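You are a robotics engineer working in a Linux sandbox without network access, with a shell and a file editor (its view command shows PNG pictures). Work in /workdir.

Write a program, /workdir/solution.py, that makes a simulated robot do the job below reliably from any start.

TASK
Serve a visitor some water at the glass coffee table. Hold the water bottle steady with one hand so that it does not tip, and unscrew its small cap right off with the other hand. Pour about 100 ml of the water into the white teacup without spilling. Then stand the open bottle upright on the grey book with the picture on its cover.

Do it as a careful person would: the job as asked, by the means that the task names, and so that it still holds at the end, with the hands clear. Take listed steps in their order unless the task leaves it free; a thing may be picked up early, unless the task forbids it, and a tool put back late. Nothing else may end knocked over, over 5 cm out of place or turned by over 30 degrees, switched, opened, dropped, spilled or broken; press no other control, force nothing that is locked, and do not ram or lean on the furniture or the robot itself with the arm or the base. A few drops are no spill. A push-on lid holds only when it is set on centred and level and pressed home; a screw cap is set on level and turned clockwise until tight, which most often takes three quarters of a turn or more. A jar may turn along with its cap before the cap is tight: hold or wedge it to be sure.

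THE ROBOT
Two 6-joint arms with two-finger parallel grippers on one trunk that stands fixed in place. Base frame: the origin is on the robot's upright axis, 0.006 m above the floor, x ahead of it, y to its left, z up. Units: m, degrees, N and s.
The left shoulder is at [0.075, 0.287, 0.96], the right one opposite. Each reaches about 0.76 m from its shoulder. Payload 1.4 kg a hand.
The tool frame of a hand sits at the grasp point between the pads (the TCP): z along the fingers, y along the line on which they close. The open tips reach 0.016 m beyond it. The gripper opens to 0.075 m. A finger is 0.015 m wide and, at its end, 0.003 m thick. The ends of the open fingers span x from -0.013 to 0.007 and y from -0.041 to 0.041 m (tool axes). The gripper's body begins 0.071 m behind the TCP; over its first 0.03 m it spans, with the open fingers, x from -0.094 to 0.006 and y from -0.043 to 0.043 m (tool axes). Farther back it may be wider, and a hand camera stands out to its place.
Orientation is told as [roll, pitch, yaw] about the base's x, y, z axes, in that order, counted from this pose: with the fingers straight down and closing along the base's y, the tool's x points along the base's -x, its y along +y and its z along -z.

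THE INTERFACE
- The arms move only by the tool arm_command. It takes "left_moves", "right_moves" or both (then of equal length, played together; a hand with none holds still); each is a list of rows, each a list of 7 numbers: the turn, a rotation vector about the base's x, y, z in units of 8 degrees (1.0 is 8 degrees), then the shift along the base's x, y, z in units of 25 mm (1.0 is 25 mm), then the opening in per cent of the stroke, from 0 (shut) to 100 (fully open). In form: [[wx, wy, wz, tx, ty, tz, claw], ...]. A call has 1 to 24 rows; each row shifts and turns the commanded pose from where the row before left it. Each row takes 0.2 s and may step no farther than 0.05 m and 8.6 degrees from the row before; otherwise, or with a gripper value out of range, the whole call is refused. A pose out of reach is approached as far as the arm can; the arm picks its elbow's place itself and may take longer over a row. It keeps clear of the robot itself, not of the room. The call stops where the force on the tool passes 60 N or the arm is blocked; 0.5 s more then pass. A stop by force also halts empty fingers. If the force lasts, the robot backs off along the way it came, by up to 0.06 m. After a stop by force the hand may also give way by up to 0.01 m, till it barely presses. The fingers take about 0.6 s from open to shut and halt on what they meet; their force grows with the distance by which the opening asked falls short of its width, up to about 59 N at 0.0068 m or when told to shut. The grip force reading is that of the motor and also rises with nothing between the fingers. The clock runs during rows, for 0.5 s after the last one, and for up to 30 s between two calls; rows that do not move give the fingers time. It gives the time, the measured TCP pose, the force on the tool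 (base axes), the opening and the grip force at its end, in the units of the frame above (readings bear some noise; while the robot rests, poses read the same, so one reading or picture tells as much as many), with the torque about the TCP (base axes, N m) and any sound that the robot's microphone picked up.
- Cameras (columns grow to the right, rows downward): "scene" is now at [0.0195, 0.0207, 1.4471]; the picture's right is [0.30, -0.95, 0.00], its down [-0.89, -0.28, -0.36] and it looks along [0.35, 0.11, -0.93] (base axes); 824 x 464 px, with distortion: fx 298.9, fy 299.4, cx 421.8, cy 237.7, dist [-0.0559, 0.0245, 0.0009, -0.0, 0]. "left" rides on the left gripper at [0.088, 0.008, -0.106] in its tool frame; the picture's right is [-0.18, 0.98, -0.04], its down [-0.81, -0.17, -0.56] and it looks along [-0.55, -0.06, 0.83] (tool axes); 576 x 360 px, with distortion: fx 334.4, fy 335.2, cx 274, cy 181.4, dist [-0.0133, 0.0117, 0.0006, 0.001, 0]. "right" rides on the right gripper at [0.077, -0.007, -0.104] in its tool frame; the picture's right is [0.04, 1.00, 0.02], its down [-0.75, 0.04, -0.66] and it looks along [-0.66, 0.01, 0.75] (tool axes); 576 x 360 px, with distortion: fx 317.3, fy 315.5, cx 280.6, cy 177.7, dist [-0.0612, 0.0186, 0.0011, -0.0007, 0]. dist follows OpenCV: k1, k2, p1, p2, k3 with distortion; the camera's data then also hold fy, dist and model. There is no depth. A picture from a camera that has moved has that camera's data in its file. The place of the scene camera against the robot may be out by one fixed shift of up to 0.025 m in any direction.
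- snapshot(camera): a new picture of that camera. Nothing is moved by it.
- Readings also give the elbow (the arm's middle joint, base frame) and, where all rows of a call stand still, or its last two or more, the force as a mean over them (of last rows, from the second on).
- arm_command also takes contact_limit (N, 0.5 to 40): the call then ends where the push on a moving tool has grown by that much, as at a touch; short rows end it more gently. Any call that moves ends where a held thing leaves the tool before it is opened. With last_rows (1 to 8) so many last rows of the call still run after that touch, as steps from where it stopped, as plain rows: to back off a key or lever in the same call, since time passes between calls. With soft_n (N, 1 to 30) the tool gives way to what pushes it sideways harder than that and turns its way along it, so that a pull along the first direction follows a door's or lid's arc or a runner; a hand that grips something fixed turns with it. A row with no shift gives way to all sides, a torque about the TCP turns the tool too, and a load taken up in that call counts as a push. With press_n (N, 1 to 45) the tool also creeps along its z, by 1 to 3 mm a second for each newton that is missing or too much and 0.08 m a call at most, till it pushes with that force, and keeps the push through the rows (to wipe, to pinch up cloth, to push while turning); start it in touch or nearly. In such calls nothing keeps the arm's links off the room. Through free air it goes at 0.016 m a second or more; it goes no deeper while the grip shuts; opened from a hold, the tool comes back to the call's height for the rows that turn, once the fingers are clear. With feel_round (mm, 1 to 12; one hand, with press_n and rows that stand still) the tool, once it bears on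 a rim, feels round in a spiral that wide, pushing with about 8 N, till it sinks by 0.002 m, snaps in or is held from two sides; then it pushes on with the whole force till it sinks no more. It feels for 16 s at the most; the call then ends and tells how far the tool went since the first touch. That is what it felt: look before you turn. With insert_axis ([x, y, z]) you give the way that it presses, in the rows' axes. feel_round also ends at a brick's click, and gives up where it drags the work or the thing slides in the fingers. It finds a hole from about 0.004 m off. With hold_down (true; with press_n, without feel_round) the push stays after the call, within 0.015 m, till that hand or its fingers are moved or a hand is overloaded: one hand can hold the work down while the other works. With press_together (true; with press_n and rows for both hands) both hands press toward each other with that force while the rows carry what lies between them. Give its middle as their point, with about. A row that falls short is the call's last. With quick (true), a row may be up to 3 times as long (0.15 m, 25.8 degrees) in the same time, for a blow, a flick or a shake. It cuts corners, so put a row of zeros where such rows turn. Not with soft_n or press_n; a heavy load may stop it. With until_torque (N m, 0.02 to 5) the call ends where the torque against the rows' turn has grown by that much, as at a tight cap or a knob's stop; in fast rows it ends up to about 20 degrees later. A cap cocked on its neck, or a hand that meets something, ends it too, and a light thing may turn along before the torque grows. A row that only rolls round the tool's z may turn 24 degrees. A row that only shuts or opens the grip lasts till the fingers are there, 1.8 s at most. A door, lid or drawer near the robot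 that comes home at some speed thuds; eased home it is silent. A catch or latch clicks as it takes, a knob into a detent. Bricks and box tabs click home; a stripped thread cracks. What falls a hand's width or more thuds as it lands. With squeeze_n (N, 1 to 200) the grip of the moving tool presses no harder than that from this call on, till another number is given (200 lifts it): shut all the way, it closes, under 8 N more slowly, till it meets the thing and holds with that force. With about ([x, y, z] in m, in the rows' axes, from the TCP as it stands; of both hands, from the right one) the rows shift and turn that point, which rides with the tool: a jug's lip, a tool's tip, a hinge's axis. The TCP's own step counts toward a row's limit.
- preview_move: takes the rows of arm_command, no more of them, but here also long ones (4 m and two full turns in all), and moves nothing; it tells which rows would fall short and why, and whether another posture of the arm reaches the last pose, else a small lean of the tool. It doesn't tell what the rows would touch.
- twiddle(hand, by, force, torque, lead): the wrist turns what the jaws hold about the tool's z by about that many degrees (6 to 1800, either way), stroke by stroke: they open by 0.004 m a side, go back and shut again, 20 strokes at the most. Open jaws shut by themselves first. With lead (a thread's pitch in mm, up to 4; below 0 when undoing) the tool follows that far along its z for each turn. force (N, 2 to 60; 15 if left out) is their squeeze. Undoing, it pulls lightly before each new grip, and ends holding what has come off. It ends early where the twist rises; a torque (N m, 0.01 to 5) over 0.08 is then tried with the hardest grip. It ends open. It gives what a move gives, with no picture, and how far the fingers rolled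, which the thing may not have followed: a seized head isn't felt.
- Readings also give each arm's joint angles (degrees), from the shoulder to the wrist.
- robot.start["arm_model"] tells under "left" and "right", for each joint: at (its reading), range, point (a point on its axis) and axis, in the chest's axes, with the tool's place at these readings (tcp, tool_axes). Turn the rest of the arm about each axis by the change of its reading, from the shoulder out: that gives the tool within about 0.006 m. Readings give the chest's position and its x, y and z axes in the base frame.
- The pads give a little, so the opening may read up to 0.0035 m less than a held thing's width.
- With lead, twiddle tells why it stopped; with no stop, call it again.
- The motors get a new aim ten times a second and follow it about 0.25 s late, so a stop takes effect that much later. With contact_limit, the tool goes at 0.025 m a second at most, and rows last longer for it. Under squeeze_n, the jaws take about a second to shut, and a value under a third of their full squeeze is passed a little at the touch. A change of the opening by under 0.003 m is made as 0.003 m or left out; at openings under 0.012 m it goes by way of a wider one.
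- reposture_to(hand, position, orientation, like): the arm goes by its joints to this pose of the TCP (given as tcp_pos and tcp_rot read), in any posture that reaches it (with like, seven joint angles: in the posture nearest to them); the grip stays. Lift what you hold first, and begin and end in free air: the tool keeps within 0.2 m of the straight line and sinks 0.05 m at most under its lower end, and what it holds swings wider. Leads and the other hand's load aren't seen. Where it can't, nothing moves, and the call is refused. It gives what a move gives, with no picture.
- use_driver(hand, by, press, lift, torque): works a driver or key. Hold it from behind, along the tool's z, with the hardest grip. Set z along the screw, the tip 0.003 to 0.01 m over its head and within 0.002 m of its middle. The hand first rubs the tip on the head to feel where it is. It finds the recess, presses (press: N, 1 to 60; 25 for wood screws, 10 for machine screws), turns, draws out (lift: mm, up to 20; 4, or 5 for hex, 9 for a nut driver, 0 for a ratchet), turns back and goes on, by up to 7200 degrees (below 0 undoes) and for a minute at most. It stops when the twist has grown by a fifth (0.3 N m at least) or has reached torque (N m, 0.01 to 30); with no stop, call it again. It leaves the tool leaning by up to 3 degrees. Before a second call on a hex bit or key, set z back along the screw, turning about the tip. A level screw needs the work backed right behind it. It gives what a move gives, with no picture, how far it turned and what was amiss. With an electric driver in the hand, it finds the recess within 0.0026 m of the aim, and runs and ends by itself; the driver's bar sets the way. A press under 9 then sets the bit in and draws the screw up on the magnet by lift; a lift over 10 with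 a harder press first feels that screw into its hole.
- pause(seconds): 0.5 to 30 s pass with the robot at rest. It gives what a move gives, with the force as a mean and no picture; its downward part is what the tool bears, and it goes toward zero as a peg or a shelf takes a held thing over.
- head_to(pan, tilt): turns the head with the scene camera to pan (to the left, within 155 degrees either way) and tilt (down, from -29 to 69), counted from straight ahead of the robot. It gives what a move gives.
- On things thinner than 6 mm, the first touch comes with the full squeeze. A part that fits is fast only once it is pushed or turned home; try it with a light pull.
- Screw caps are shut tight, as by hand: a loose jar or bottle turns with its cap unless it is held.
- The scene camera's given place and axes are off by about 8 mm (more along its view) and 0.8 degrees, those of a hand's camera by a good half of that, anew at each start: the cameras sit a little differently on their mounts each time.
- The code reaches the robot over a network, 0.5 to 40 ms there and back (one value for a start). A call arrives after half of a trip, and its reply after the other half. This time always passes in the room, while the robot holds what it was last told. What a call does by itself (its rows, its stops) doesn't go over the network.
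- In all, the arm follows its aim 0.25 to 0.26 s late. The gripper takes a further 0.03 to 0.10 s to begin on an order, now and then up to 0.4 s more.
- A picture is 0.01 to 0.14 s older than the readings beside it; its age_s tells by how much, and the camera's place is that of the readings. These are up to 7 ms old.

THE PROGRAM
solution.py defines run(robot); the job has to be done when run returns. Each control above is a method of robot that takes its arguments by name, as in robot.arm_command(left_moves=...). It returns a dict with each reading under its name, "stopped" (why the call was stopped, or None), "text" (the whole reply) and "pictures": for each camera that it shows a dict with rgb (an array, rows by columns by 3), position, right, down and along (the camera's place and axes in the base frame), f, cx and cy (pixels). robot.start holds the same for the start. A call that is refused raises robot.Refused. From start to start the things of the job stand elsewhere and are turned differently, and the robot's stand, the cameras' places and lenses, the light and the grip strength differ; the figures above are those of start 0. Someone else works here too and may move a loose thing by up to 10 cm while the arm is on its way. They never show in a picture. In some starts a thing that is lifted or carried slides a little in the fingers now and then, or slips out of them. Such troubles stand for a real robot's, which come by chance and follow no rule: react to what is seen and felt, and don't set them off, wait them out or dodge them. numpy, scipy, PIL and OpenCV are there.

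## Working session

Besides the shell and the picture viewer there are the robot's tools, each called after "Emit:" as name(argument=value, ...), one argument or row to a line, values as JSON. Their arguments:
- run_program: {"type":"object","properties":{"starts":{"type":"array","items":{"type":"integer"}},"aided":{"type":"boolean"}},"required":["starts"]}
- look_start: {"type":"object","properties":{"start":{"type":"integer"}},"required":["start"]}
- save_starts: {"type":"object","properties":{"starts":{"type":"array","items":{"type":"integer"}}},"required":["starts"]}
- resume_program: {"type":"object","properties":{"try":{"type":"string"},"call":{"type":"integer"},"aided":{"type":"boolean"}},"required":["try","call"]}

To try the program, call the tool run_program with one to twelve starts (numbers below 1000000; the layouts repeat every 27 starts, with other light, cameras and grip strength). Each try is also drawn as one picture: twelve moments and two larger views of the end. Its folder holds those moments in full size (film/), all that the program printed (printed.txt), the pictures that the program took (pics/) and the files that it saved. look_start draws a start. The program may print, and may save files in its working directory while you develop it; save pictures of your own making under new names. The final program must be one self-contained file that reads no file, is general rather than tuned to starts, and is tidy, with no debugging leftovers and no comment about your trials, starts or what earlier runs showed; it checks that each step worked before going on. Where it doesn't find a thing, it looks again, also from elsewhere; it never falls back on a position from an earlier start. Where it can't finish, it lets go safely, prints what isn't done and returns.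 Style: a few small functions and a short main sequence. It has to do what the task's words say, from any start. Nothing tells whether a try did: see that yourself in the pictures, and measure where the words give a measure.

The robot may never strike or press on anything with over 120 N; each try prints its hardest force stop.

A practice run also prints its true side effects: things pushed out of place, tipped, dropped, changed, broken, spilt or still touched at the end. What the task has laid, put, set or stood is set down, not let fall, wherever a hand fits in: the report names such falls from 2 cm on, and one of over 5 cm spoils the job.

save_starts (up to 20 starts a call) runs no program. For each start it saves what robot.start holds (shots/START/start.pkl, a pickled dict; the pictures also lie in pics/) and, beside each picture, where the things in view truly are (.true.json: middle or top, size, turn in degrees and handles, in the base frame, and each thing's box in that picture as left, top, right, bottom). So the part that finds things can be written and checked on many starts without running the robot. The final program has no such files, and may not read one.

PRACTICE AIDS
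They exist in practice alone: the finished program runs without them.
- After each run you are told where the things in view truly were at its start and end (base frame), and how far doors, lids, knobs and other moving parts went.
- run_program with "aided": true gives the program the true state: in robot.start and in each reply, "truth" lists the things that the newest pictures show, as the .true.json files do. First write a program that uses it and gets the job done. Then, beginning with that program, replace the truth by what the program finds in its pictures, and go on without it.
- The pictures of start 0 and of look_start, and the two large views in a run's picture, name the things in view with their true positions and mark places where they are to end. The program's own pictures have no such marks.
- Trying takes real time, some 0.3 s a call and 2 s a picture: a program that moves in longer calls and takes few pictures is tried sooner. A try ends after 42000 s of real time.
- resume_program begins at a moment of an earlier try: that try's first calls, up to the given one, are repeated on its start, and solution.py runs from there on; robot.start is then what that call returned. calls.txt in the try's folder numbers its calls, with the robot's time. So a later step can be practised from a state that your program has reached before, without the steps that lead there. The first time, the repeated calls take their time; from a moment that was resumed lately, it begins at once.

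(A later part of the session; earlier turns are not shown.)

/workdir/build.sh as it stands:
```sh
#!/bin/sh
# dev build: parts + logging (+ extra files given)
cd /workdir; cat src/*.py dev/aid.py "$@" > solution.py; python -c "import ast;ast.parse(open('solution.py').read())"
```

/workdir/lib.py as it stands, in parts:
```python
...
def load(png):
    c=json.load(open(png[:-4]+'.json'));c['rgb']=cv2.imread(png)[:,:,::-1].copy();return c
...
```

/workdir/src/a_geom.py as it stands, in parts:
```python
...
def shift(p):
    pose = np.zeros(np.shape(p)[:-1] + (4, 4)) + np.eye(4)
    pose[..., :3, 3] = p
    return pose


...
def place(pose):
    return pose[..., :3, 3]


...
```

View /workdir/v/a.png

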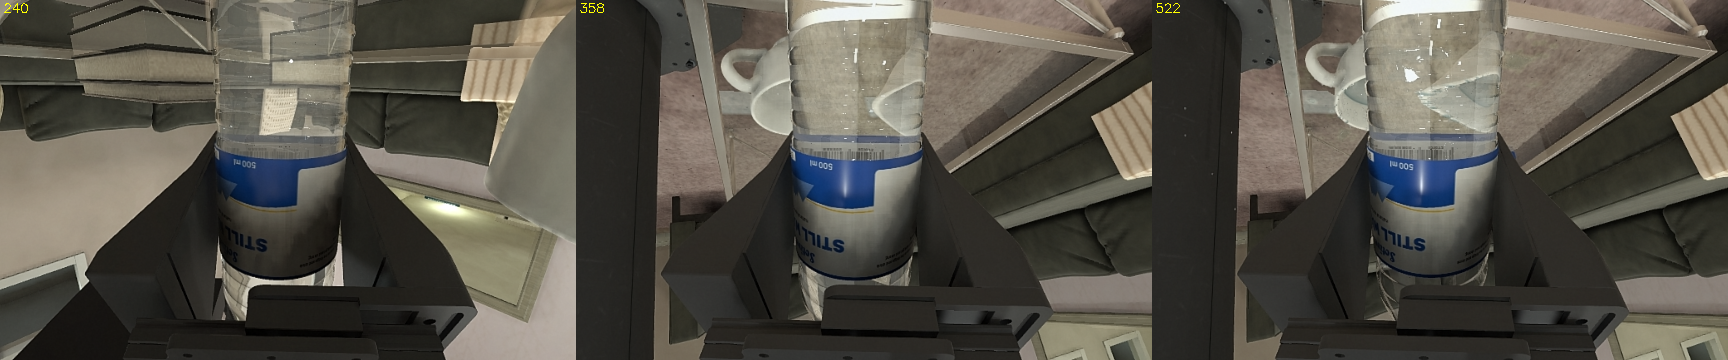

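```bash
cd /workdir && python - <<'E'
import pickle
L=pickle.load(open('runs/069_start137/log.pkl','rb'))
open('dev/x_h.py','w').write('''

ROWS = %r
def run(robot):
    def show(r):
        s = robot.snapshot(camera="left"); T = {t["name"]: t for t in s["truth"]}.get("water bottle")
        p = shift(r["left_tcp_pos"]); p[:3, :3] = Rotation.from_euler("xyz", r["left_tcp_rot"], degrees=True).as_matrix() * [-1, 1, -1]
        print(place(p).round(3), r["left_finger_gap"], r["left_grasp_force"], T and ((place(np.linalg.inv(p) @ shift(T["centre"])) * 1e3).round(), T["tilt"]), r["stopped"])
    for k in range(0, 24, 3):
        r = robot.arm_command(left_moves=ROWS[k:k + 3]); show(r)
        if r["stopped"]: break
''' % L[523]['kw']['left_moves'])
E
./build.sh dev/x_h.py; grep -h "slipped\|hold " runs/062*/notes.txt runs/069*/notes.txt runs/038*/notes.txt | grep -B1 slipped | grep -v "^--" | tr '\n' ';' | cut -c1-1500
```

```text
210 hold 0.25 [20.7] [21.1];210 TROUBLE pouring the water the bottle has slipped in the hand;422 hold 0.68 [8.6] [8.2];422 slipped [-0.0029 -0.0002  0.0796] 32.3598;497 hold 0.41 [1.9] [9.4];497 slipped [0.0004 0.0013 0.0818] 23.3358;210 hold 0.81 [2.9] [4.2];210 slipped [0.0006 0.0001 0.0775] 18.7499;370 hold 0.76 [4.] [2.5];370 slipped [-0.0016 -0.0001  0.0787] 22.7507;375 hold 0.74 [4.2] [4.8];375 slipped [-0.0029 -0.0005  0.0833] 26.8804;442 hold 0.56 [4.1] [1.5];442 slipped [0.0023 0.0003 0.0758] 15.1624;205 hold 0.19 [5.5] [13.8];205 TROUBLE pouring the water the bottle has slipped in the hand;427 hold 0.6 [1.5] [5.6];427 slipped [-0.0039  0.0008  0.0771] 18.793;438 hold 0.54 [2.7] [6.3];438 slipped [-0.0074  0.0018  0.0823] 21.1494;216 hold 0.67 [4.1] [0.6];216 slipped [ 0.0007 -0.0004  0.0734] 19.801;455 hold 0.57 [2.9] [4.5];455 slipped [-0.0033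  0.0003  0.0691] 23.2772;204 hold 0.66 [5.6] [0.8];204 slipped [ 0.0009 -0.0005  0.0743] 16.0178;397 hold 0.6 [4.1] [2.2];397 slipped [-0.0005  0.0004  0.0709] 15.9991;199 hold 0.71 [4.] [1.];199 slipped [-0.0005  0.0001  0.0724] 17.3975;363 hold 0.41 [5.1] [11.6];363 slipped [-0.0019 -0.003   0.0833] 28.0147;388 hold 0.47 [8.5] [6.5];388 slipped [ 0.0022 -0.0051  0.0878] 19.7458;214 hold 0.74 [5.5] [0.5];214 slipped [0.0001 0.0002 0.0738] 16.896;379 hold 0.59 [4.1] [1.8];379 slipped [-0.001  -0.0012  0.0734] 20.4396;443 hold 0.26 [6.8] [25.6];443 TROUBLE standing the bottle on the book the bottle has slipped in the hand;527 
```

Emit:
resume_program(
  try="069_start137",
  call=523,
  aided=true,
)

```text
start 137: the program ran to its end; ended at 548 s after 6 calls; force stops 0; side effects: water bottle tipped; water bottle broken; spilled 173 ml or g; water bottle was dropped, not set down; something was spilt; picture: runs/070_start137/film.png
truly, at the start (base frame, m): water bottle middle [0.286, -0.32, 0.512], turned -156.0 degrees; teacup middle [0.353, 0.0, 0.437], turned 111.0 degrees; lid middle [0.286, -0.32, 0.616], turned -156.0 degrees
truly, at the end (base frame, m): water bottle middle [1.034, -0.103, 0.033], turned 133.0 degrees; teacup middle [0.353, 0.0, 0.437], turned 111.0 degrees; grey design book middle [0.061, -0.542, 0.461], turned 39.0 degrees
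truly, parts that move: grey design book cover turns from 0 (shut) to 175 (open) degrees: -0 at the start, -0 to -0 on the way, -0 at the end; black photo book cover turns from 0 (shut) to 175 (open) degrees: -0 at the start, -0 to -0 on the way, -0 at the end
[0.445 0.042 0.596] 0.056 9.8 (array([-33.,  -2.,  -7.]), 39) None
[0.467 0.007 0.64 ] 0.0556 6.5 (array([-34.,  -1.,  -6.]), 38) None
[ 0.493 -0.035  0.703] 0.0544 0.0 (array([646., 203., 537.]), 90) stopped in row 3 (left hand): the held thing left the tool; the commanded pose is now the measured one
```

```bash
cd /workdir && wc -l src/* && cat build.sh final.sh && cat dev/x_h.py
```

```text
  120 src/a_geom.py
  145 src/b_arm.py
  310 src/c_see.py
  249 src/d_plan.py
  615 src/e_job.py
 1439 total
#!/bin/sh
# dev build: parts + logging (+ extra files given)
cd /workdir; cat src/*.py dev/aid.py "$@" > solution.py; python -c "import ast;ast.parse(open('solution.py').read())"
#!/bin/sh
cd /workdir; cat src/*.py | grep -v '^ *note(' > solution.py; python - <<'P'
import ast,builtins,re
s=open('solution.py').read(); t=ast.parse(s); ns={}; exec(s,ns)
defs=[n.name for n in ast.walk(t) if isinstance(n,(ast.FunctionDef,ast.ClassDef))]+[k for k in ns if k.isupper()]
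print('unused',[d for d in defs if len(re.findall(r'\b'+d+r'\b',s))<2 and d!='__init__'])
bound={n.id for n in ast.walk(t) if isinstance(n,ast.Name) and isinstance(n.ctx,ast.Store)}|{a.arg for a in ast.walk(t) if isinstance(a,ast.arg)}|set(defs)|set(ns)|set(dir(builtins))|{'trouble'}
print('undefined',{n.id for n in ast.walk(t) if isinstance(n,ast.Name)}-bound)
for f in ast.walk(t):
    if isinstance(f,ast.FunctionDef):
        st={n.id for n in ast.walk(f) if isinstance(n,ast.Name) and isinstance(n.ctx,ast.Store)}|{a.arg for a in f.args.args}; ld={n.id for n in ast.walk(f) if isinstance(n,ast.Name) and isinstance(n.ctx,ast.Load)}
        if st-ld-{'_','self'}: print('unused local',f.name,st-ld-{'_','self'})
        if f.end_lineno-f.lineno>22: print('long',f.name,f.end_lineno-f.lineno+1)
print(len(s.split('\n')),'lines; over 120:',[i+1 for i,l in enumerate(s.split('\n')) if len(l)>120]); print(re.findall(r'truth|note\(|open\(',s))
P


ROWS = [[-0.08086734044915934, -0.11282678204681286, -0.007457626818386277, 0.25722634688616797, -0.3045112295343011, 0.273068409851156, 73.0], [-0.10677473565590066, -0.09960908093368287, 0.043499053758543224, 0.27502335675549494, -0.33592100317848317, 0.4178373845892924, 73.0], [-0.15870979686418404, -0.12906216666076512, 0.06182557793805288, 0.3450851790361975, -0.4851768753143193, 0.6229090220362332, 73.0], [-0.16803073002824734, -0.12751315017339626, 0.05780671746215771, 0.31816125128204753, -0.4884758959621216, 0.6430498314702637, 73.0], [-0.16779668160247369, -0.10785832834754715, 0.0538556630936354, 0.26916488079123946, -0.47973464714917924, 0.6514404019441455, 73.0], [-0.1711539579437384, -0.09587700459058991, 0.05004972911326883, 0.22982619560202977, -0.47519618829852117, 0.6613943457436955, 73.0], [-0.17717718001126717, -0.08861850019690135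, 0.04634241053262029, 0.1961857360762731, -0.47354276042454346, 0.6722364528516556, 73.0], [-0.18343436464579063, -0.08096504975438117, 0.042723139446048025, 0.16212339989597702, -0.4719685237674154, 0.6809478881291087, 73.0], [-0.18984970837709633, -0.07300282923016137, 0.038952162008069335, 0.12801528469296386, -0.4703120476003225, 0.6884999487341181, 73.0], [-0.19656890071015964, -0.06452970134449364, 0.03509211006344472, 0.09355606708688846, -0.46888553923282783, 0.6942136118536713, 73.0], [-0.2040860929392235, -0.05510680517841592, 0.0313554850917283, 0.05811750582687125, -0.4687998627622242, 0.6967463295717868, 73.0], [-0.21237377811398983, -0.04467734926332155, 0.027465715568876968, 0.02186222055321263, -0.4700064808567628, 0.6967411817539926, 73.0], [-0.22145150618549983, -0.03308480511375613, 0.02322340413092518, -0.015293238370728268, -0.47256601394216113, 0.6942968958057572, 73.0], [-0.2330091577174899, -0.018738200346248023, 0.019154212469500234, -0.05558849912673969, -0.480237529609836, 0.6850250948124348, 73.0], [-0.24661317190178245, -0.0015024092475260538, 0.014490516856476999, -0.09882060366531054, -0.4921163987051369, 0.6699255202031029, 73.0], [-0.26437912631854793, 0.021317376697720082, 0.009380713998464305, -0.14845510405833373, -0.5129910133073551, 0.6420696448535201, 73.0], [-0.28888144848688063, 0.05437609816842011, 0.003518996641259157, -0.2100213202679435, -0.5489629388082062, 0.5883234627431122, 73.0], [-0.3227589065703048, 0.10793425674489167, -0.0035775094410762653, -0.29432726691441813, -0.6079328968790076, 0.4696936424005749, 73.0], [-0.19798576478952665, 0.36322891950145314, -0.005289649176766654, -0.5502144663769459, -0.5329628238037265, -0.4958730194395855, 73.0], [-0.2763814788710767, 0.2623005583191011, -0.0005017850977288494, -0.4543279960678137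, -0.5390206543721499, -0.33436497593720915, 73.0], [-0.17784393848982347, 0.24389903779031788, 0.0022023713832075007, -0.39415593872614396, -0.33520646367392604, -0.5913230242658019, 73.0], [-0.11051823321795133, 0.2194073575257196, 0.005370752554200164, -0.3536415272451676, -0.18536762876248614, -0.6891366172907221, 73.0], [-0.07236078604185439, 0.20171909374642946, 0.007808976923691585, -0.3364045630832879, -0.0888264759124835, -0.7230631437597745, 73.0], [-0.04646447173156072, 0.1875334136541979, 0.015557854124994589, -0.32629219516166597, -0.016582099324701227, -0.7359287052726282, 73.0]]
def run(robot):
    def show(r):
        s = robot.snapshot(camera="left"); T = {t["name"]: t for t in s["truth"]}.get("water bottle")
        p = shift(r["left_tcp_pos"]); p[:3, :3] = Rotation.from_euler("xyz", r["left_tcp_rot"], degrees=True).as_matrix() * [-1, 1, -1]
        print(place(p).round(3), r["left_finger_gap"], r["left_grasp_force"], T and ((place(np.linalg.inv(p) @ shift(T["centre"])) * 1e3).round(), T["tilt"]), r["stopped"])
    for k in range(0, 24, 3):
        r = robot.arm_command(left_moves=ROWS[k:k + 3]); show(r)
        if r["stopped"]: break
```

```bash
cd /workdir && cat src/e_job.py
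```

```text
# ---------------------------------------------------------------- handling the bottle

BOTTLE_CLAW = 73  # per cent; fingers that shut no farther than this cannot buckle the thin bottle
CAP_CLAW = 90
UPRIGHT = np.cos(np.radians(7))
SERVING = 100  # ml
THINGS = ("book", "cup", "bottle")


def yaw_of(pose):
    """Yaw of a hand whose jaws are level."""
    return np.degrees(np.arctan2(-pose[X, Y], pose[Y, Y]))


def feasible(plan, what, least=-0.25):
    note("plan", what, plan[1], plan[0])
    if plan[1] < least:
        raise Trouble(f"there is no way to {what}")
    return plan[0]


class Handling(Layout):
    """Looking round, and taking, carrying and standing the bottle."""

    def __init__(self, robot):
        super().__init__()
        self.robot = robot
        self.arms = left, right = Arm(robot, "left", 1), Arm(robot, "right", -1)
        left.other, right.other = right, left
        self.scene_error = np.zeros(3)  # from where the scene camera finds a thing to where the hands do
        self.lost = set(THINGS)  # what has to be searched for
        self.beside = None  # the arm whose fingers are round the bottle's body
        self.soft = False  # whether the bottle gives much in a gentle grip
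        self.marks = None  # the print on the label, as the holder's camera first saw it
        self.slid = 0  # how far the bottle has slid in the hand since then
        self.taken_at = None  # the holder's pose as it lifted the bottle
        self.tries = Counter()  # how often each arm has been tried in each role
        self.poured = self.setbacks = 0

    def scene(self):
        return View(self.robot.snapshot(camera="scene")["pictures"]["scene"], shift(self.scene_error), [PLATE])

    def book_in(self, view):
        book, scale, fit = find_book(view, self.table)
        note("book", fit, place(book))
        unmoved = self.book is not None and abs(book - self.book).max() < 0.12
        return up(BOOKS_HEIGHT * (scale - 1)) @ book if fit > (0.62 if unmoved else 0.69) else None

    def cup_in(self, view):
        rim, fit = find_cup(view, place(self.table @ up(CUP_HEIGHT)), 0.53)
        top = view.at_height(view.pixels(place(rim)), self.level + CUP_HEIGHT)
        return top - [0, 0, CUP_HEIGHT] if fit > 0.68 and over(self.table, TABLE_HALF, place(rim)) > -0.04 else None

    def bottle_in(self, view):
        if self.cap is None:
            return find_shut_bottle(view, self.table)
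        return find_open_bottle(view, vec(*self.bottle[:2], self.level), 0.14)

    def notice(self, view, things=THINGS[:2]):
        """Take over the places of those things that the picture shows clearly."""
        for thing in things:
            found = {"book": self.book_in, "cup": self.cup_in, "bottle": self.bottle_in}[thing](view)
            if found is not None:
                setattr(self, thing, found)
                self.lost = self.lost - {thing}

    def check_eye(self, arm):
        """Point the hand here and there until its camera has seen the dark fingertips against something light."""
        for swing, wrist in [(30, 55), (70, 55), (70, -50), (0, -50), (50, 40)]:
            note("eye", arm.name, arm.eye[1], arm.eye[0])
            if arm.eye[1] > 0.76:
                break
            self.travel(arm, links(arm.side, PARK + [swing, 0, 0, wrist, 0, 0])[2])
            arm.look()
        self.park(arm)

    def face_table(self):
        for pan in (-10, -60, 40):
            self.robot.head_to(pan=pan, tilt=68)
            table, _, fit = find_table(self.scene())
            note("table", fit, place(table))
            if fit > 0.29 - 0.02 * self.setbacks:
                return table
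        raise Trouble("the table is not in sight")

    def look_at(self, spot):
        arm = self.arms[int(spot[Y] < 0)]
        self.park(arm.other)
        self.travel(arm, viewing(spot, *feasible(self.plan_view(arm, spot), "look there", 0)))
        return arm.look()

    def survey(self):
        """Find the things by the scene camera; the hands look for what it misses, where least has been seen."""
        self.park_both()
        if self.table is None:
            self.table = self.face_table()
            for arm in self.arms:
                self.check_eye(arm)
        view = self.scene()
        self.notice(view, THINGS)
        spots = place(self.table @ shift(corners(np.linspace(-0.39, 0.39, 7), (-0.18, 0, 0.18), CUP_HEIGHT)))
        seen = 2 * view.shows(spots)
        for _ in range(14):
            if not self.lost:
                return self.park_both()
            least = seen.argmin()
            seen[least] += 0.7
            with suppress(Trouble):
                view = self.look_at(spots[least])
                self.notice(view, self.lost)
                seen += view.shows(spots)
        missed, self.lost = self.lost, {thing for thing in THINGS if getattr(self, thing) is None}
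        raise Trouble("not in sight: the " + " and the ".join(missed))

    def choose(self, role, merit):
        """The arm with the higher merit for a role; it counts for less the more often it has been tried in it."""
        return max(self.arms, key=lambda arm: merit(arm) - 0.05 * self.tries[role, arm] ** 2)

    def travel(self, arm, pose):
        if abs(pose - arm.goal).max() > 1e-6:
            arm.follow(self.plan_way(arm, pose), 0.1 if arm is self.holder else 0.17)

    def park(self, arm):
        if arm is not self.holder:
            arm.claw = 100
            self.travel(arm, links(arm.side, PARK)[2])

    def park_both(self):
        for arm in self.arms:
            self.park(arm)

    def sight(self, arm, yaw, reach):
        """Correct the standing bottle's place by the hand's camera; gives the lean that it seems to have there."""
        frame = find_label(arm.look(), standing(*self.bottle, yaw), reach)
        self.bottle = place(up(-LABEL_MIDDLE) @ frame @ up(LABEL_MIDDLE))
        return Rotation.from_matrix((turn(Z, -yaw) @ frame)[:3, :3]).as_rotvec(degrees=True)

    def approach(self, arm, yaw):
        """Bring the open fingers round the standing bottle, steering by the hand's camera."""
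        self.park(arm.other)
        self.bottle[Z] = self.level
        self.travel(arm, standing(*self.bottle, yaw) @ HOVER)
        top, self.lost = [0, 0, 0.205 if self.cap is None else NECK_RING], {"bottle"}
        self.bottle, self.lost = find_top(arm.look(), self.bottle + top) - top, set()
        self.notice(self.scene())
        if self.access(arm, standing(*self.bottle[:2], self.level + np.array([[0], [0.025]]), yaw)).max() < -0.35:
            raise Trouble("something is in the way")
        arm.line(standing(*self.bottle, yaw) @ FACING)
        self.beside, leans = arm, [np.zeros(3)]
        for pose, reach in [(BESIDE, 0.03), (between(BESIDE, GRIP)[12], 0.012), (GRIP, 0.012)]:
            leans.append(self.sight(arm, yaw, reach))
            roll, pitch, _ = np.mean(leans, 0)
            lean = up(LABEL_MIDDLE) @ turn(X, roll) @ turn(Y, pitch) @ up(-LABEL_MIDDLE)
            arm.line(arm.raised(standing(*self.bottle, yaw) @ lean @ pose))
            arm.settle()

    def take(self, arm, yaw):
        self.approach(arm, yaw)
        self.grip(arm)
        self.align_scene()

    def feel_for_ribs(self, arm):
        """Turn the open hand round a soft bottle to where it feels widest, since it buckles between its ribs."""
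        def width(pose):
            arm.fingers(100)
            arm.line(pose)
            return arm.fingers(BOTTLE_CLAW, 3)

        fan = shift(self.bottle) @ turn(Z, np.arange(-20, 21, 10)) @ shift(-self.bottle) @ arm.goal
        fan = np.array([arm.raised(pose) for pose in fan])
        poses = max(fan[1:4], fan[:3], fan[2:], key=lambda some: min(self.ease(arm, some, arm.other.goal), 0.4))
        widest = max([*poses, *poses[::-1]], key=width)
        note("ribs", yaw_of(widest) - yaw_of(fan[2]))
        arm.fingers(100)
        arm.line(widest)

    def grip(self, arm):
        """Grip the bottle gently; then harder if it is stiff, or farther if it is dented."""
        self.soft = self.soft or arm.fingers(BOTTLE_CLAW, 14) < 0.0578
        if self.soft:
            self.feel_for_ribs(arm)
            arm.fingers(BOTTLE_CLAW, 14)
        if arm.reading("finger_gap") > 0.057:
            arm.fingers(BOTTLE_CLAW, 25)
        elif arm.reading("grasp_force") < 6:
            note("gentle", arm.reading("finger_gap"), arm.reading("grasp_force"))
            arm.fingers(BOTTLE_CLAW - 10, 12)
        if arm.reading("finger_gap") > 0.066 or not 5 < arm.reading("grasp_force") < 33:
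            raise Trouble("the hand has no proper grip on the bottle")
        across, yaw = arm.pose[:3, Y], yaw_of(arm.goal)
        self.bottle -= across * (across @ (self.bottle + place(GRIP - arm.pose)))
        self.holder, self.hold = arm, np.linalg.inv(standing(*self.bottle, yaw)) @ arm.pose
        self.marks, self.slid = label_marks(arm.look(), standing(*self.bottle, yaw)), 0
        note("held", self.bottle, place(self.hold), arm.reading("finger_gap"), arm.reading("grasp_force"))

    def align_scene(self):
        """Shift what the scene camera has seen so that it agrees with the hand that has just found the bottle."""
        error = vec(0, 0, self.bottle[Z] - self.level)
        seen = find_shut_bottle(self.scene(), self.table) if self.cap is None else None
        if seen is not None and length(self.bottle - seen) < 0.045:
            error = self.bottle - seen
        note("scene error", error)
        self.scene_error += error
        self.table, self.book, self.cup = shift(error) @ self.table, shift(error) @ self.book, self.cup + error

    def check_hold(self, limit=0.034):
        """Look whether the bottle has slid or swung in the hand, and allow for it."""
        arm = self.holder
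        view, before = arm.look(), self.held(arm.pose)
        near = locate(view, view.red, self.marks, before, 0.003, (2, 4))
        far = locate(view, view.red, self.marks, before, (0.012, 0.003, 0.03), (2, 25))
        frame, fit = max(near, far, key=lambda one: one[1])
        turned, slid = map(length, steps(np.array([before, frame]) @ self.hold))
        note("hold", round(fit, 2), turned.round(1), (slid * 1000).round(1))
        if fit > 0.3 and (turned > 4 or slid > 0.004):
            self.hold, self.slid = np.linalg.inv(frame) @ arm.pose, self.slid + slid
            note("slipped", place(self.hold), np.degrees(np.arcsin(-self.hold[Z, Z])))
        if fit < 0.3 or self.slid > limit:
            raise Trouble("the bottle has slipped in the hand")

    @property
    def weight(self):
        return 4.2 - 0.01 * self.poured

    def lift(self):
        arm = self.holder
        if not arm.load:
            self.taken_at = arm.goal
            arm.line(arm.goal, weight=self.weight)
            arm.line(up(0.04) @ arm.goal, 0.04)
            if self.beside:
                self.check_hold(0.018)

    def set_down(self, frame):
        """Stand the carried bottle at this pose, and let go once it is upright there."""
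        arm = self.holder
        self.travel(arm, up(0.05) @ frame @ self.hold)
        for _ in range(3):
            self.check_hold()
            arm.line(up(0.025) @ frame @ self.hold)
            arm.settle()
            arm.lower(0.07)
            self.check_hold()
            stands = self.held(arm.pose)
            self.bottle = place(stands)
            note("set down", self.bottle, self.bottle - place(frame), np.degrees(np.arccos(stands[Z, Z])))
            if stands[Z, Z] > UPRIGHT:
                return self.let_go()
            self.lift()
        raise Trouble("the bottle does not come to stand upright")

    def let_go(self):
        """Open the fingers, back off and look whether the bottle still stands."""
        arm, yaw = self.beside, yaw_of(self.beside.goal)
        self.holder, self.hold = None, GRIP
        arm.fingers(100)
        try:
            for pose in (BESIDE, FACING):
                arm.line(standing(*self.bottle, yaw) @ pose, 0.05)
            self.sight(arm, yaw, 0.03)
        finally:
            arm.line(standing(*self.bottle, yaw) @ HOVER)
            self.beside = None

    def pass_to(self, arm):
        """Get the bottle into this hand; if need be, the other one first stands it within its reach."""
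        if self.holder is arm:
            return
        if not self.holder and self.plan_grip(arm)[1] < min(0.4, self.plan_grip(arm.other)[1] - 0.2):
            self.take(arm.other, *feasible(self.plan_grip(arm.other), "take the bottle"))
        if self.holder:
            self.lift()
            x, y, yaw, _ = feasible(self.plan_handover(arm.other), "pass the bottle from hand to hand")
            self.set_down(standing(x, y, self.level, yaw))
            self.bottle[:2] += arm.other.offset[:2]
        self.take(arm, *feasible(self.plan_grip(arm), "take the bottle"))

    def reach_for_cap(self, arm, cap, pinch):
        """Bring the open hand to just above the cap; gives the cap's place as its camera finds it."""
        self.travel(arm, above_cap(shift(cap) @ pinch))
        cap = find_top(arm.look(), cap)
        arm.claw = CAP_CLAW
        arm.line(shift(cap + [0, 0, 0.028]) @ pinch)
        return find_cap(arm.look(), cap)

    def pinch_cap(self, arm, cap, pinch, squeeze=30):
        """Steer the fingers over the cap and down round it, and shut them; gives the cap's place."""
        for height in [0.025] * int(arm.goal[Z, 3] > cap[Z] + 0.02) + [0] * 4:
            arm.line(shift(cap + [0, 0, height]) @ pinch, 0.05)
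            arm.settle()
            cap = find_cap(arm.look(), cap)
            if length(place(shift(cap) @ pinch - arm.pose)) < 0.0035:
                break
        if not 0.026 < arm.fingers(0, squeeze) < 0.035:
            raise Trouble("the fingers have missed the cap")
        return cap

    def leave_cap(self, arm):
        if arm is self.holder:
            self.holder, self.hold = None, GRIP
        arm.fingers(CAP_CLAW)
        arm.line(up(0.06) @ arm.goal)
        self.park(arm)

    def put_down(self):
        """Stand the bottle upright where it was taken or on the nearest free spot, however it now sits in the hand."""
        arm = self.holder
        if arm.reading("grasp_force") > 5 and arm.reading("finger_gap") > 0.02:
            for step in [self.check_hold] * bool(self.beside) + [self.bring_to_rest]:
                with suppress(Trouble):
                    step()
            if arm.load:
                arm.lower(0.15)
        self.bottle[:2], arm.goal, arm.load = place(arm.pose)[:2], arm.pose, 0
        if not self.beside:
            self.leave_cap(arm)

    def bring_to_rest(self):
        arm = self.holder
        if self.held(arm.goal)[Z, Z] < UPRIGHT or arm.load and length(place(arm.goal - self.taken_at)[:2]) > 0.025:
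            x, y, yaw = self.plan_rest(arm)[0]
            arm.line(up(0.03) @ arm.goal, weight=self.weight - arm.load)
            self.travel(arm, standing(x, y, self.level + 0.07, yaw) @ self.hold)


# ---------------------------------------------------------------- the job

class Job(Handling):
    cap_in_hand = False

    def merit(self, arm):
        """How well an arm is placed for holding the bottle while it is opened, and for all that follows."""
        (x, y, _, yaw, _), uncapping = self.plan_uncapping(arm, arm)
        cap_rest = self.plan_cap_rest(arm.other, standing(x, y, self.level, yaw) @ GRIP)[1]
        return (min(self.plan_pour(arm)[1], uncapping + 0.3, cap_rest + 0.3, 0.8)
                + 0.2 * (self.plan_book(arm)[1] > 0.5))

    def spot_for(self, holder, mover):
        """Place and yaw at which the mover can stand the bottle for the holder."""
        x, y, yaw, *_ = feasible(self.plan_uncapping(holder, mover), "reach the bottle with both hands")
        return vec(x, y, self.level), yaw

    def fetch_by_cap(self, holder):
        """Move the shut bottle when no hand can get at its side."""
        spot = self.spot_for(holder, holder)[0]
        arm = self.choose("carry", lambda one: self.plan_carrying(one, spot)[1])
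        self.tries["carry", arm] += 1
        pitch, yaw, last_yaw = feasible(self.plan_carrying(arm, spot), "reach the bottle")
        cap = self.reach_for_cap(arm, self.bottle + [0, 0, CAP_MIDDLE], pointing(yaw, pitch))
        self.bottle = cap - [0, 0, CAP_MIDDLE]
        self.align_scene()
        spot = self.spot_for(holder, holder)[0]
        cap = self.pinch_cap(arm, cap, pointing(yaw, pitch))
        self.holder, self.hold = arm, up(cap[Z] - self.level) @ pointing(0, pitch)
        self.lift()
        self.travel(arm, up(0.035) @ standing(*spot, last_yaw) @ self.hold)
        arm.lower(0.09)
        self.bottle = place(self.held(arm.pose))
        self.leave_cap(arm)

    def fetch(self, holder):
        """Stand the bottle where one hand can hold it and the other one reaches its cap."""
        easy = 0.4 + 0.1 * self.setbacks
        mover = max(holder, holder.other, key=lambda arm: min(self.plan_grip(arm)[1], easy))
        (yaw,), score = self.plan_grip(mover)
        if score < easy:
            return self.fetch_by_cap(holder)
        self.take(mover, yaw)
        self.lift()
        spot, yaw = self.spot_for(holder, mover)
        self.set_down(standing(*spot, yaw))

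    def renew_hold(self):
        """Take a new grip if the bottle has turned or tipped in the holding hand."""
        arm, view = self.holder, self.holder.look()
        note("spun?", locate(view, view.red, self.marks, self.held(arm.pose), 0.002, (2, 4))[1])
        if locate(view, view.red, self.marks, self.held(arm.pose), 0.002, (2, 4))[1] < 0.5:
            arm.fingers(100)
            self.grip(arm)

    def cap_is_free(self, arm):
        """Pull lightly: a free cap comes along and leaves the holding hand behind."""
        start, apart = arm.goal, (arm.pose - self.holder.pose)[Z, 3]
        for pull, least in [(0.016, 0.003), (0.03, 0.012)]:
            arm.line(up(pull) @ start)
            note("pull", (arm.pose - self.holder.pose)[Z, 3] - apart, self.holder.reading("finger_gap"))
            if (arm.pose - self.holder.pose)[Z, 3] - apart < least:
                arm.line(start)
                return False
        return arm.reading("finger_gap") > 0.02

    def unscrew(self):
        """Turn the cap of the held bottle anticlockwise, stroke by stroke, until it lifts off."""
        holder, arm = self.holder, self.holder.other
        yaws = feasible(self.plan_uncapping(holder, None, [yaw_of(holder.goal)] * 2), "reach the cap")[4] + STROKE
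        pinches, top = turn(Z, yaws) @ PINCH, self.bottle + [0, 0, CAP_MIDDLE]
        end = self.reach_for_cap(arm, top + holder.offset, pinches[-1])
        holder.offset, arm.offset = end - top, top - end
        back = shift(end + [0, 0, 0.025]) @ pinches[::-1]
        for squeeze in [30, 18, 18, 18] + [50, 30, 18, 18] * 2:  # only a tight cap needs a hard grip
            arm.follow(np.r_[[arm.goal], back], 0.17)
            start = self.pinch_cap(arm, find_cap(arm.look(), end), pinches[0], squeeze)
            drift = np.linspace(start - end, 0, len(STROKE))  # as the hand turns, its readings err another way
            arm.follow(shift(end + drift) @ pinches, 0.15)
            note("stroke", arm.reading("finger_gap"), drift[0], place(arm.pose - arm.goal))
            self.cap_in_hand = self.cap_is_free(arm)
            if self.cap_in_hand:
                return arm.line(up(0.03) @ arm.goal)
            arm.fingers(CAP_CLAW)
            self.renew_hold()
            end = find_cap(arm.look(), end)
            back = (shift(end + drift) @ pinches)[::-1]
        raise Trouble("the cap does not come off")

    def lay_cap_down(self):
        arm = self.holder.other
        x, y, yaw, lean = feasible(self.plan_cap_rest(arm, self.holder.goal), "lay the cap down")
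        pose = standing(x, y, self.level + self.holder.offset[Z] + 0.0065, yaw) @ turn(Y, lean) @ PINCH
        self.travel(arm, up(0.08) @ pose)
        arm.line(up(0.028) @ pose)
        arm.lower(0.08)
        note("cap down", place(arm.pose - pose))
        self.shed_cap(arm)
        self.cap, self.cap_in_hand = vec(x, y, self.level), False
        self.park(arm)

    def shed_cap(self, arm):
        """Let go of the cap on the table, and wipe it off there if it clings to a finger."""
        arm.fingers(CAP_CLAW)
        for wipe in (0.02, -0.03, 0.04):
            arm.line(up(0.06) @ arm.goal)
            if all(length(spot - place(arm.pose)) > 0.04 for spot in blue_spots(arm.look())):
                return
            arm.lower(0.1)
            arm.line(up(-0.008) @ arm.goal)
            arm.line(arm.goal @ shift([0, wipe, 0]), 0.03)
        raise Trouble("the cap clings to a finger")

    def open_bottle(self):
        if self.cap is not None:
            return
        self.survey()
        holder = self.choose("hold", self.merit)
        here, elsewhere = self.plan_uncapping(holder)[1], self.plan_uncapping(holder, holder)[1]
        if here < min(0.6, elsewhere - 0.1) + 0.05 * self.tries["hold", holder] ** 2:
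            self.fetch(holder)
        self.tries["hold", holder] += 1
        self.take(holder, feasible(self.plan_uncapping(holder), "reach the bottle with both hands")[3])
        self.unscrew()
        self.lay_cap_down()

    def watch_cup(self, angles, reach):
        """Take the free hand to a view of the cup; gives the rim's pose as its camera finds it."""
        watcher, top = self.holder.other, self.cup + [0, 0, CUP_HEIGHT]
        self.travel(watcher, self.watching(*angles))
        rim, fit = find_cup(watcher.look(), top, reach, 9)
        if fit < 0.58:
            self.lost = {"cup"}
            raise Trouble("the cup is not where it was")
        centred = shift((place(rim) - top).clip(-0.025, 0.025)) @ watcher.goal
        if self.ease(watcher, centred[None], self.holder.goal, True) > 0.3:
            watcher.line(centred)
        return find_rim(watcher.look(), rim, 0.012, (3, 3))[0]

    def bring_to_cup(self):
        """Hold the bottle ready over the cup, with the other hand watching; gives heading, spin and that view."""
        arm = self.holder
        for _ in range(3):
            heading, spin, *angles = feasible(self.plan_pour(arm), "pour into the cup")
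            self.lift()
            self.travel(arm, pouring(self.cup, heading, spin, FIRST_TILT) @ self.hold)
            self.check_hold()
            moved = (place(self.watch_cup(angles, 0.16)) - self.cup - arm.offset / 2) * [1, 1, 0]
            note("cup moved", moved)
            if length(moved) < 0.04:
                return heading, spin, angles
            self.cup += moved
            self.park(arm.other)
        raise Trouble("the cup does not stay where it is")

    def sight_neck(self, view, rim, reach):
        """A matrix that keeps what lies across the line of sight, and by how much the neck is off its place there."""
        frame = rim @ shift(-self.cup - [0, 0, CUP_HEIGHT]) @ self.held(self.holder.pose)
        found, fit = find_neck(view, frame, reach)
        rim_fit = find_rim(view, rim, 0.003)[1]
        meant, seen = place(np.array([frame, found]) @ up(NECK_RING))
        note("aim", round(fit, 2), round(rim_fit, 2), ((seen - meant) * 1000).round(), unit(seen - view.position).round(2))
        if fit < 0.28 or rim_fit < 0.4:
            raise Trouble("the bottle's neck is not over the cup")
        ray, miss = np.array([unit(seen - view.position), seen - meant]) @ rim[:3, :3]
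        across = np.eye(3) - np.outer(ray, ray)
        return across, across @ miss

    def take_aim(self, heading, spin, angles):
        """Correct the cup's place by where the neck is seen over it from two sides; gives the rim in the last view."""
        sights = [(0.04 * np.eye(3), np.zeros(3))]
        try:
            side_view = feasible(self.plan_side_view(self.holder, heading, spin, angles), "look from the side", 0.05)
            rim = self.watch_cup(side_view, 0.08)
            sights.append(self.sight_neck(self.holder.other.look(), rim, 0.05))
        except Trouble as trouble:
            print("Aiming by one view:", trouble)
        rim = self.watch_cup(angles, 0.08)
        sights.append(self.sight_neck(self.holder.other.look(), rim, 0.05))
        self.cup -= np.linalg.solve(*map(sum, zip(*sights)))
        note("aimed", np.linalg.solve(*map(sum, zip(*sights))))
        return rim

    def fill_cup(self, tip, rim, tilt, enough):
        """Tilt on bit by bit, keeping the stream thin, until the cup will hold enough; gives the last tilt."""
        for _ in range(150):
            tip(tilt)
            view = self.holder.other.look()
            flow = max(0, water_in(view, rim) - self.poured)
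            self.poured += flow
            note("tilt", tilt, self.poured)
            if self.poured + 0.7 * min(flow, 20) > enough:
                return tilt
            _, miss = self.sight_neck(view, rim, 0.025)
            self.cup -= 0.6 * miss
            if length(miss) < 0.01:
                tilt += 1 if self.poured < 8 else 0.4 if flow < 4 else -0.5 if flow > 14 else 0
            if tilt > LAST_TILT:
                break
        raise Trouble("no more water comes")

    def pour(self):
        """Pour in rounds, measuring the calm water after each, until the cup holds a serving."""
        def tip(degrees, speed=0.06):
            cup = vec(*self.cup[:2], max(self.cup[Z], self.level - 0.025))
            self.holder.line(pouring(cup, heading, spin, degrees) @ self.hold, speed)

        if self.poured > SERVING - 8:
            return
        if not self.holder:
            self.survey()
            self.pass_to(max(self.arms, key=lambda arm: self.plan_pour(arm)[1] + 0.3 * (self.plan_book(arm)[1] > 0.5)))
        self.notice(self.scene())
        heading, spin, angles = self.bring_to_cup()
        tilt, watcher = DRY_TILT, self.holder.other
        try:
            tip(DRY_TILT)
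            rim = self.take_aim(heading, spin, angles)
            for extra in (-2, 3, 8, 13):  # running water may look higher than it is
                tilt = self.fill_cup(tip, rim, tilt, SERVING + extra) - 2
                tip(DRY_TILT, 0.1)
                self.robot.pause(seconds=3)
                self.poured = water_in(watcher.look(), rim)
                note("calm", self.poured)
                if self.poured > SERVING - 8:
                    break
            else:
                raise Trouble("the cup does not fill")
        finally:
            tip(DRY_TILT, 0.1)
            tip(FIRST_TILT, 0.1)
        self.park(watcher)
        self.check_hold()

    def spot_on_book(self):
        self.notice(self.scene())
        along, across, yaw = feasible(self.plan_book(self.holder), "reach the book")
        return standing(*place(self.book @ shift([along, across, 0])), yaw)

    def stand_on_book(self):
        if not self.holder:
            self.survey()
        arm = max(self.arms, key=lambda one: min(self.plan_book(one)[1], 0.55) + 0.01 * (one is self.holder))
        self.pass_to(arm)
        self.lift()
        self.travel(arm, up(0.08) @ self.spot_on_book() @ self.hold)
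        self.set_down(self.spot_on_book())
        self.park(arm)
        view = self.scene()
        self.notice(view)
        seen = find_open_bottle(view, self.bottle, 0.04)
        if over(self.book, BOOK_HALF, self.bottle if seen is None else seen) < 0.025:
            raise Trouble("the bottle does not stand well on the book")

    def free_other_hand(self):
        for arm in self.arms:
            if arm is not self.holder and self.cap_in_hand:
                self.lay_cap_down()
            elif arm is not self.holder and arm.claw < 100 and arm is not self.beside:
                self.leave_cap(arm)
            elif arm is not self.beside:
                self.park(arm)

    def clear_away(self):
        """Put down what the hands hold, and take both arms out of the way."""
        self.setbacks += 1
        actions = [self.free_other_hand] + [self.put_down] * bool(self.holder) + [self.let_go] * bool(self.beside)
        for action in actions + [self.park_both]:
            try:
                action()
            except (Trouble, self.robot.Refused) as trouble:
                print("Trouble while clearing away:", trouble)


def run(robot):
    job = Job(robot)
    to_do = {"opening the bottle": job.open_bottle, "pouring the water": job.pour,
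             "standing the bottle on the book": job.stand_on_book}
    while to_do and job.setbacks < 8:
        name, step = next(iter(to_do.items()))
        try:
            step()
            del to_do[name]
        except (Trouble, robot.Refused) as trouble:
            print(f"Trouble while {name}: {trouble}")
            note("TROUBLE", name, str(trouble))
            job.clear_away()
    print(f"The cup holds about {job.poured:.0f} ml.", "Not done: " + ", ".join(to_do) if to_do else "All done.")
```

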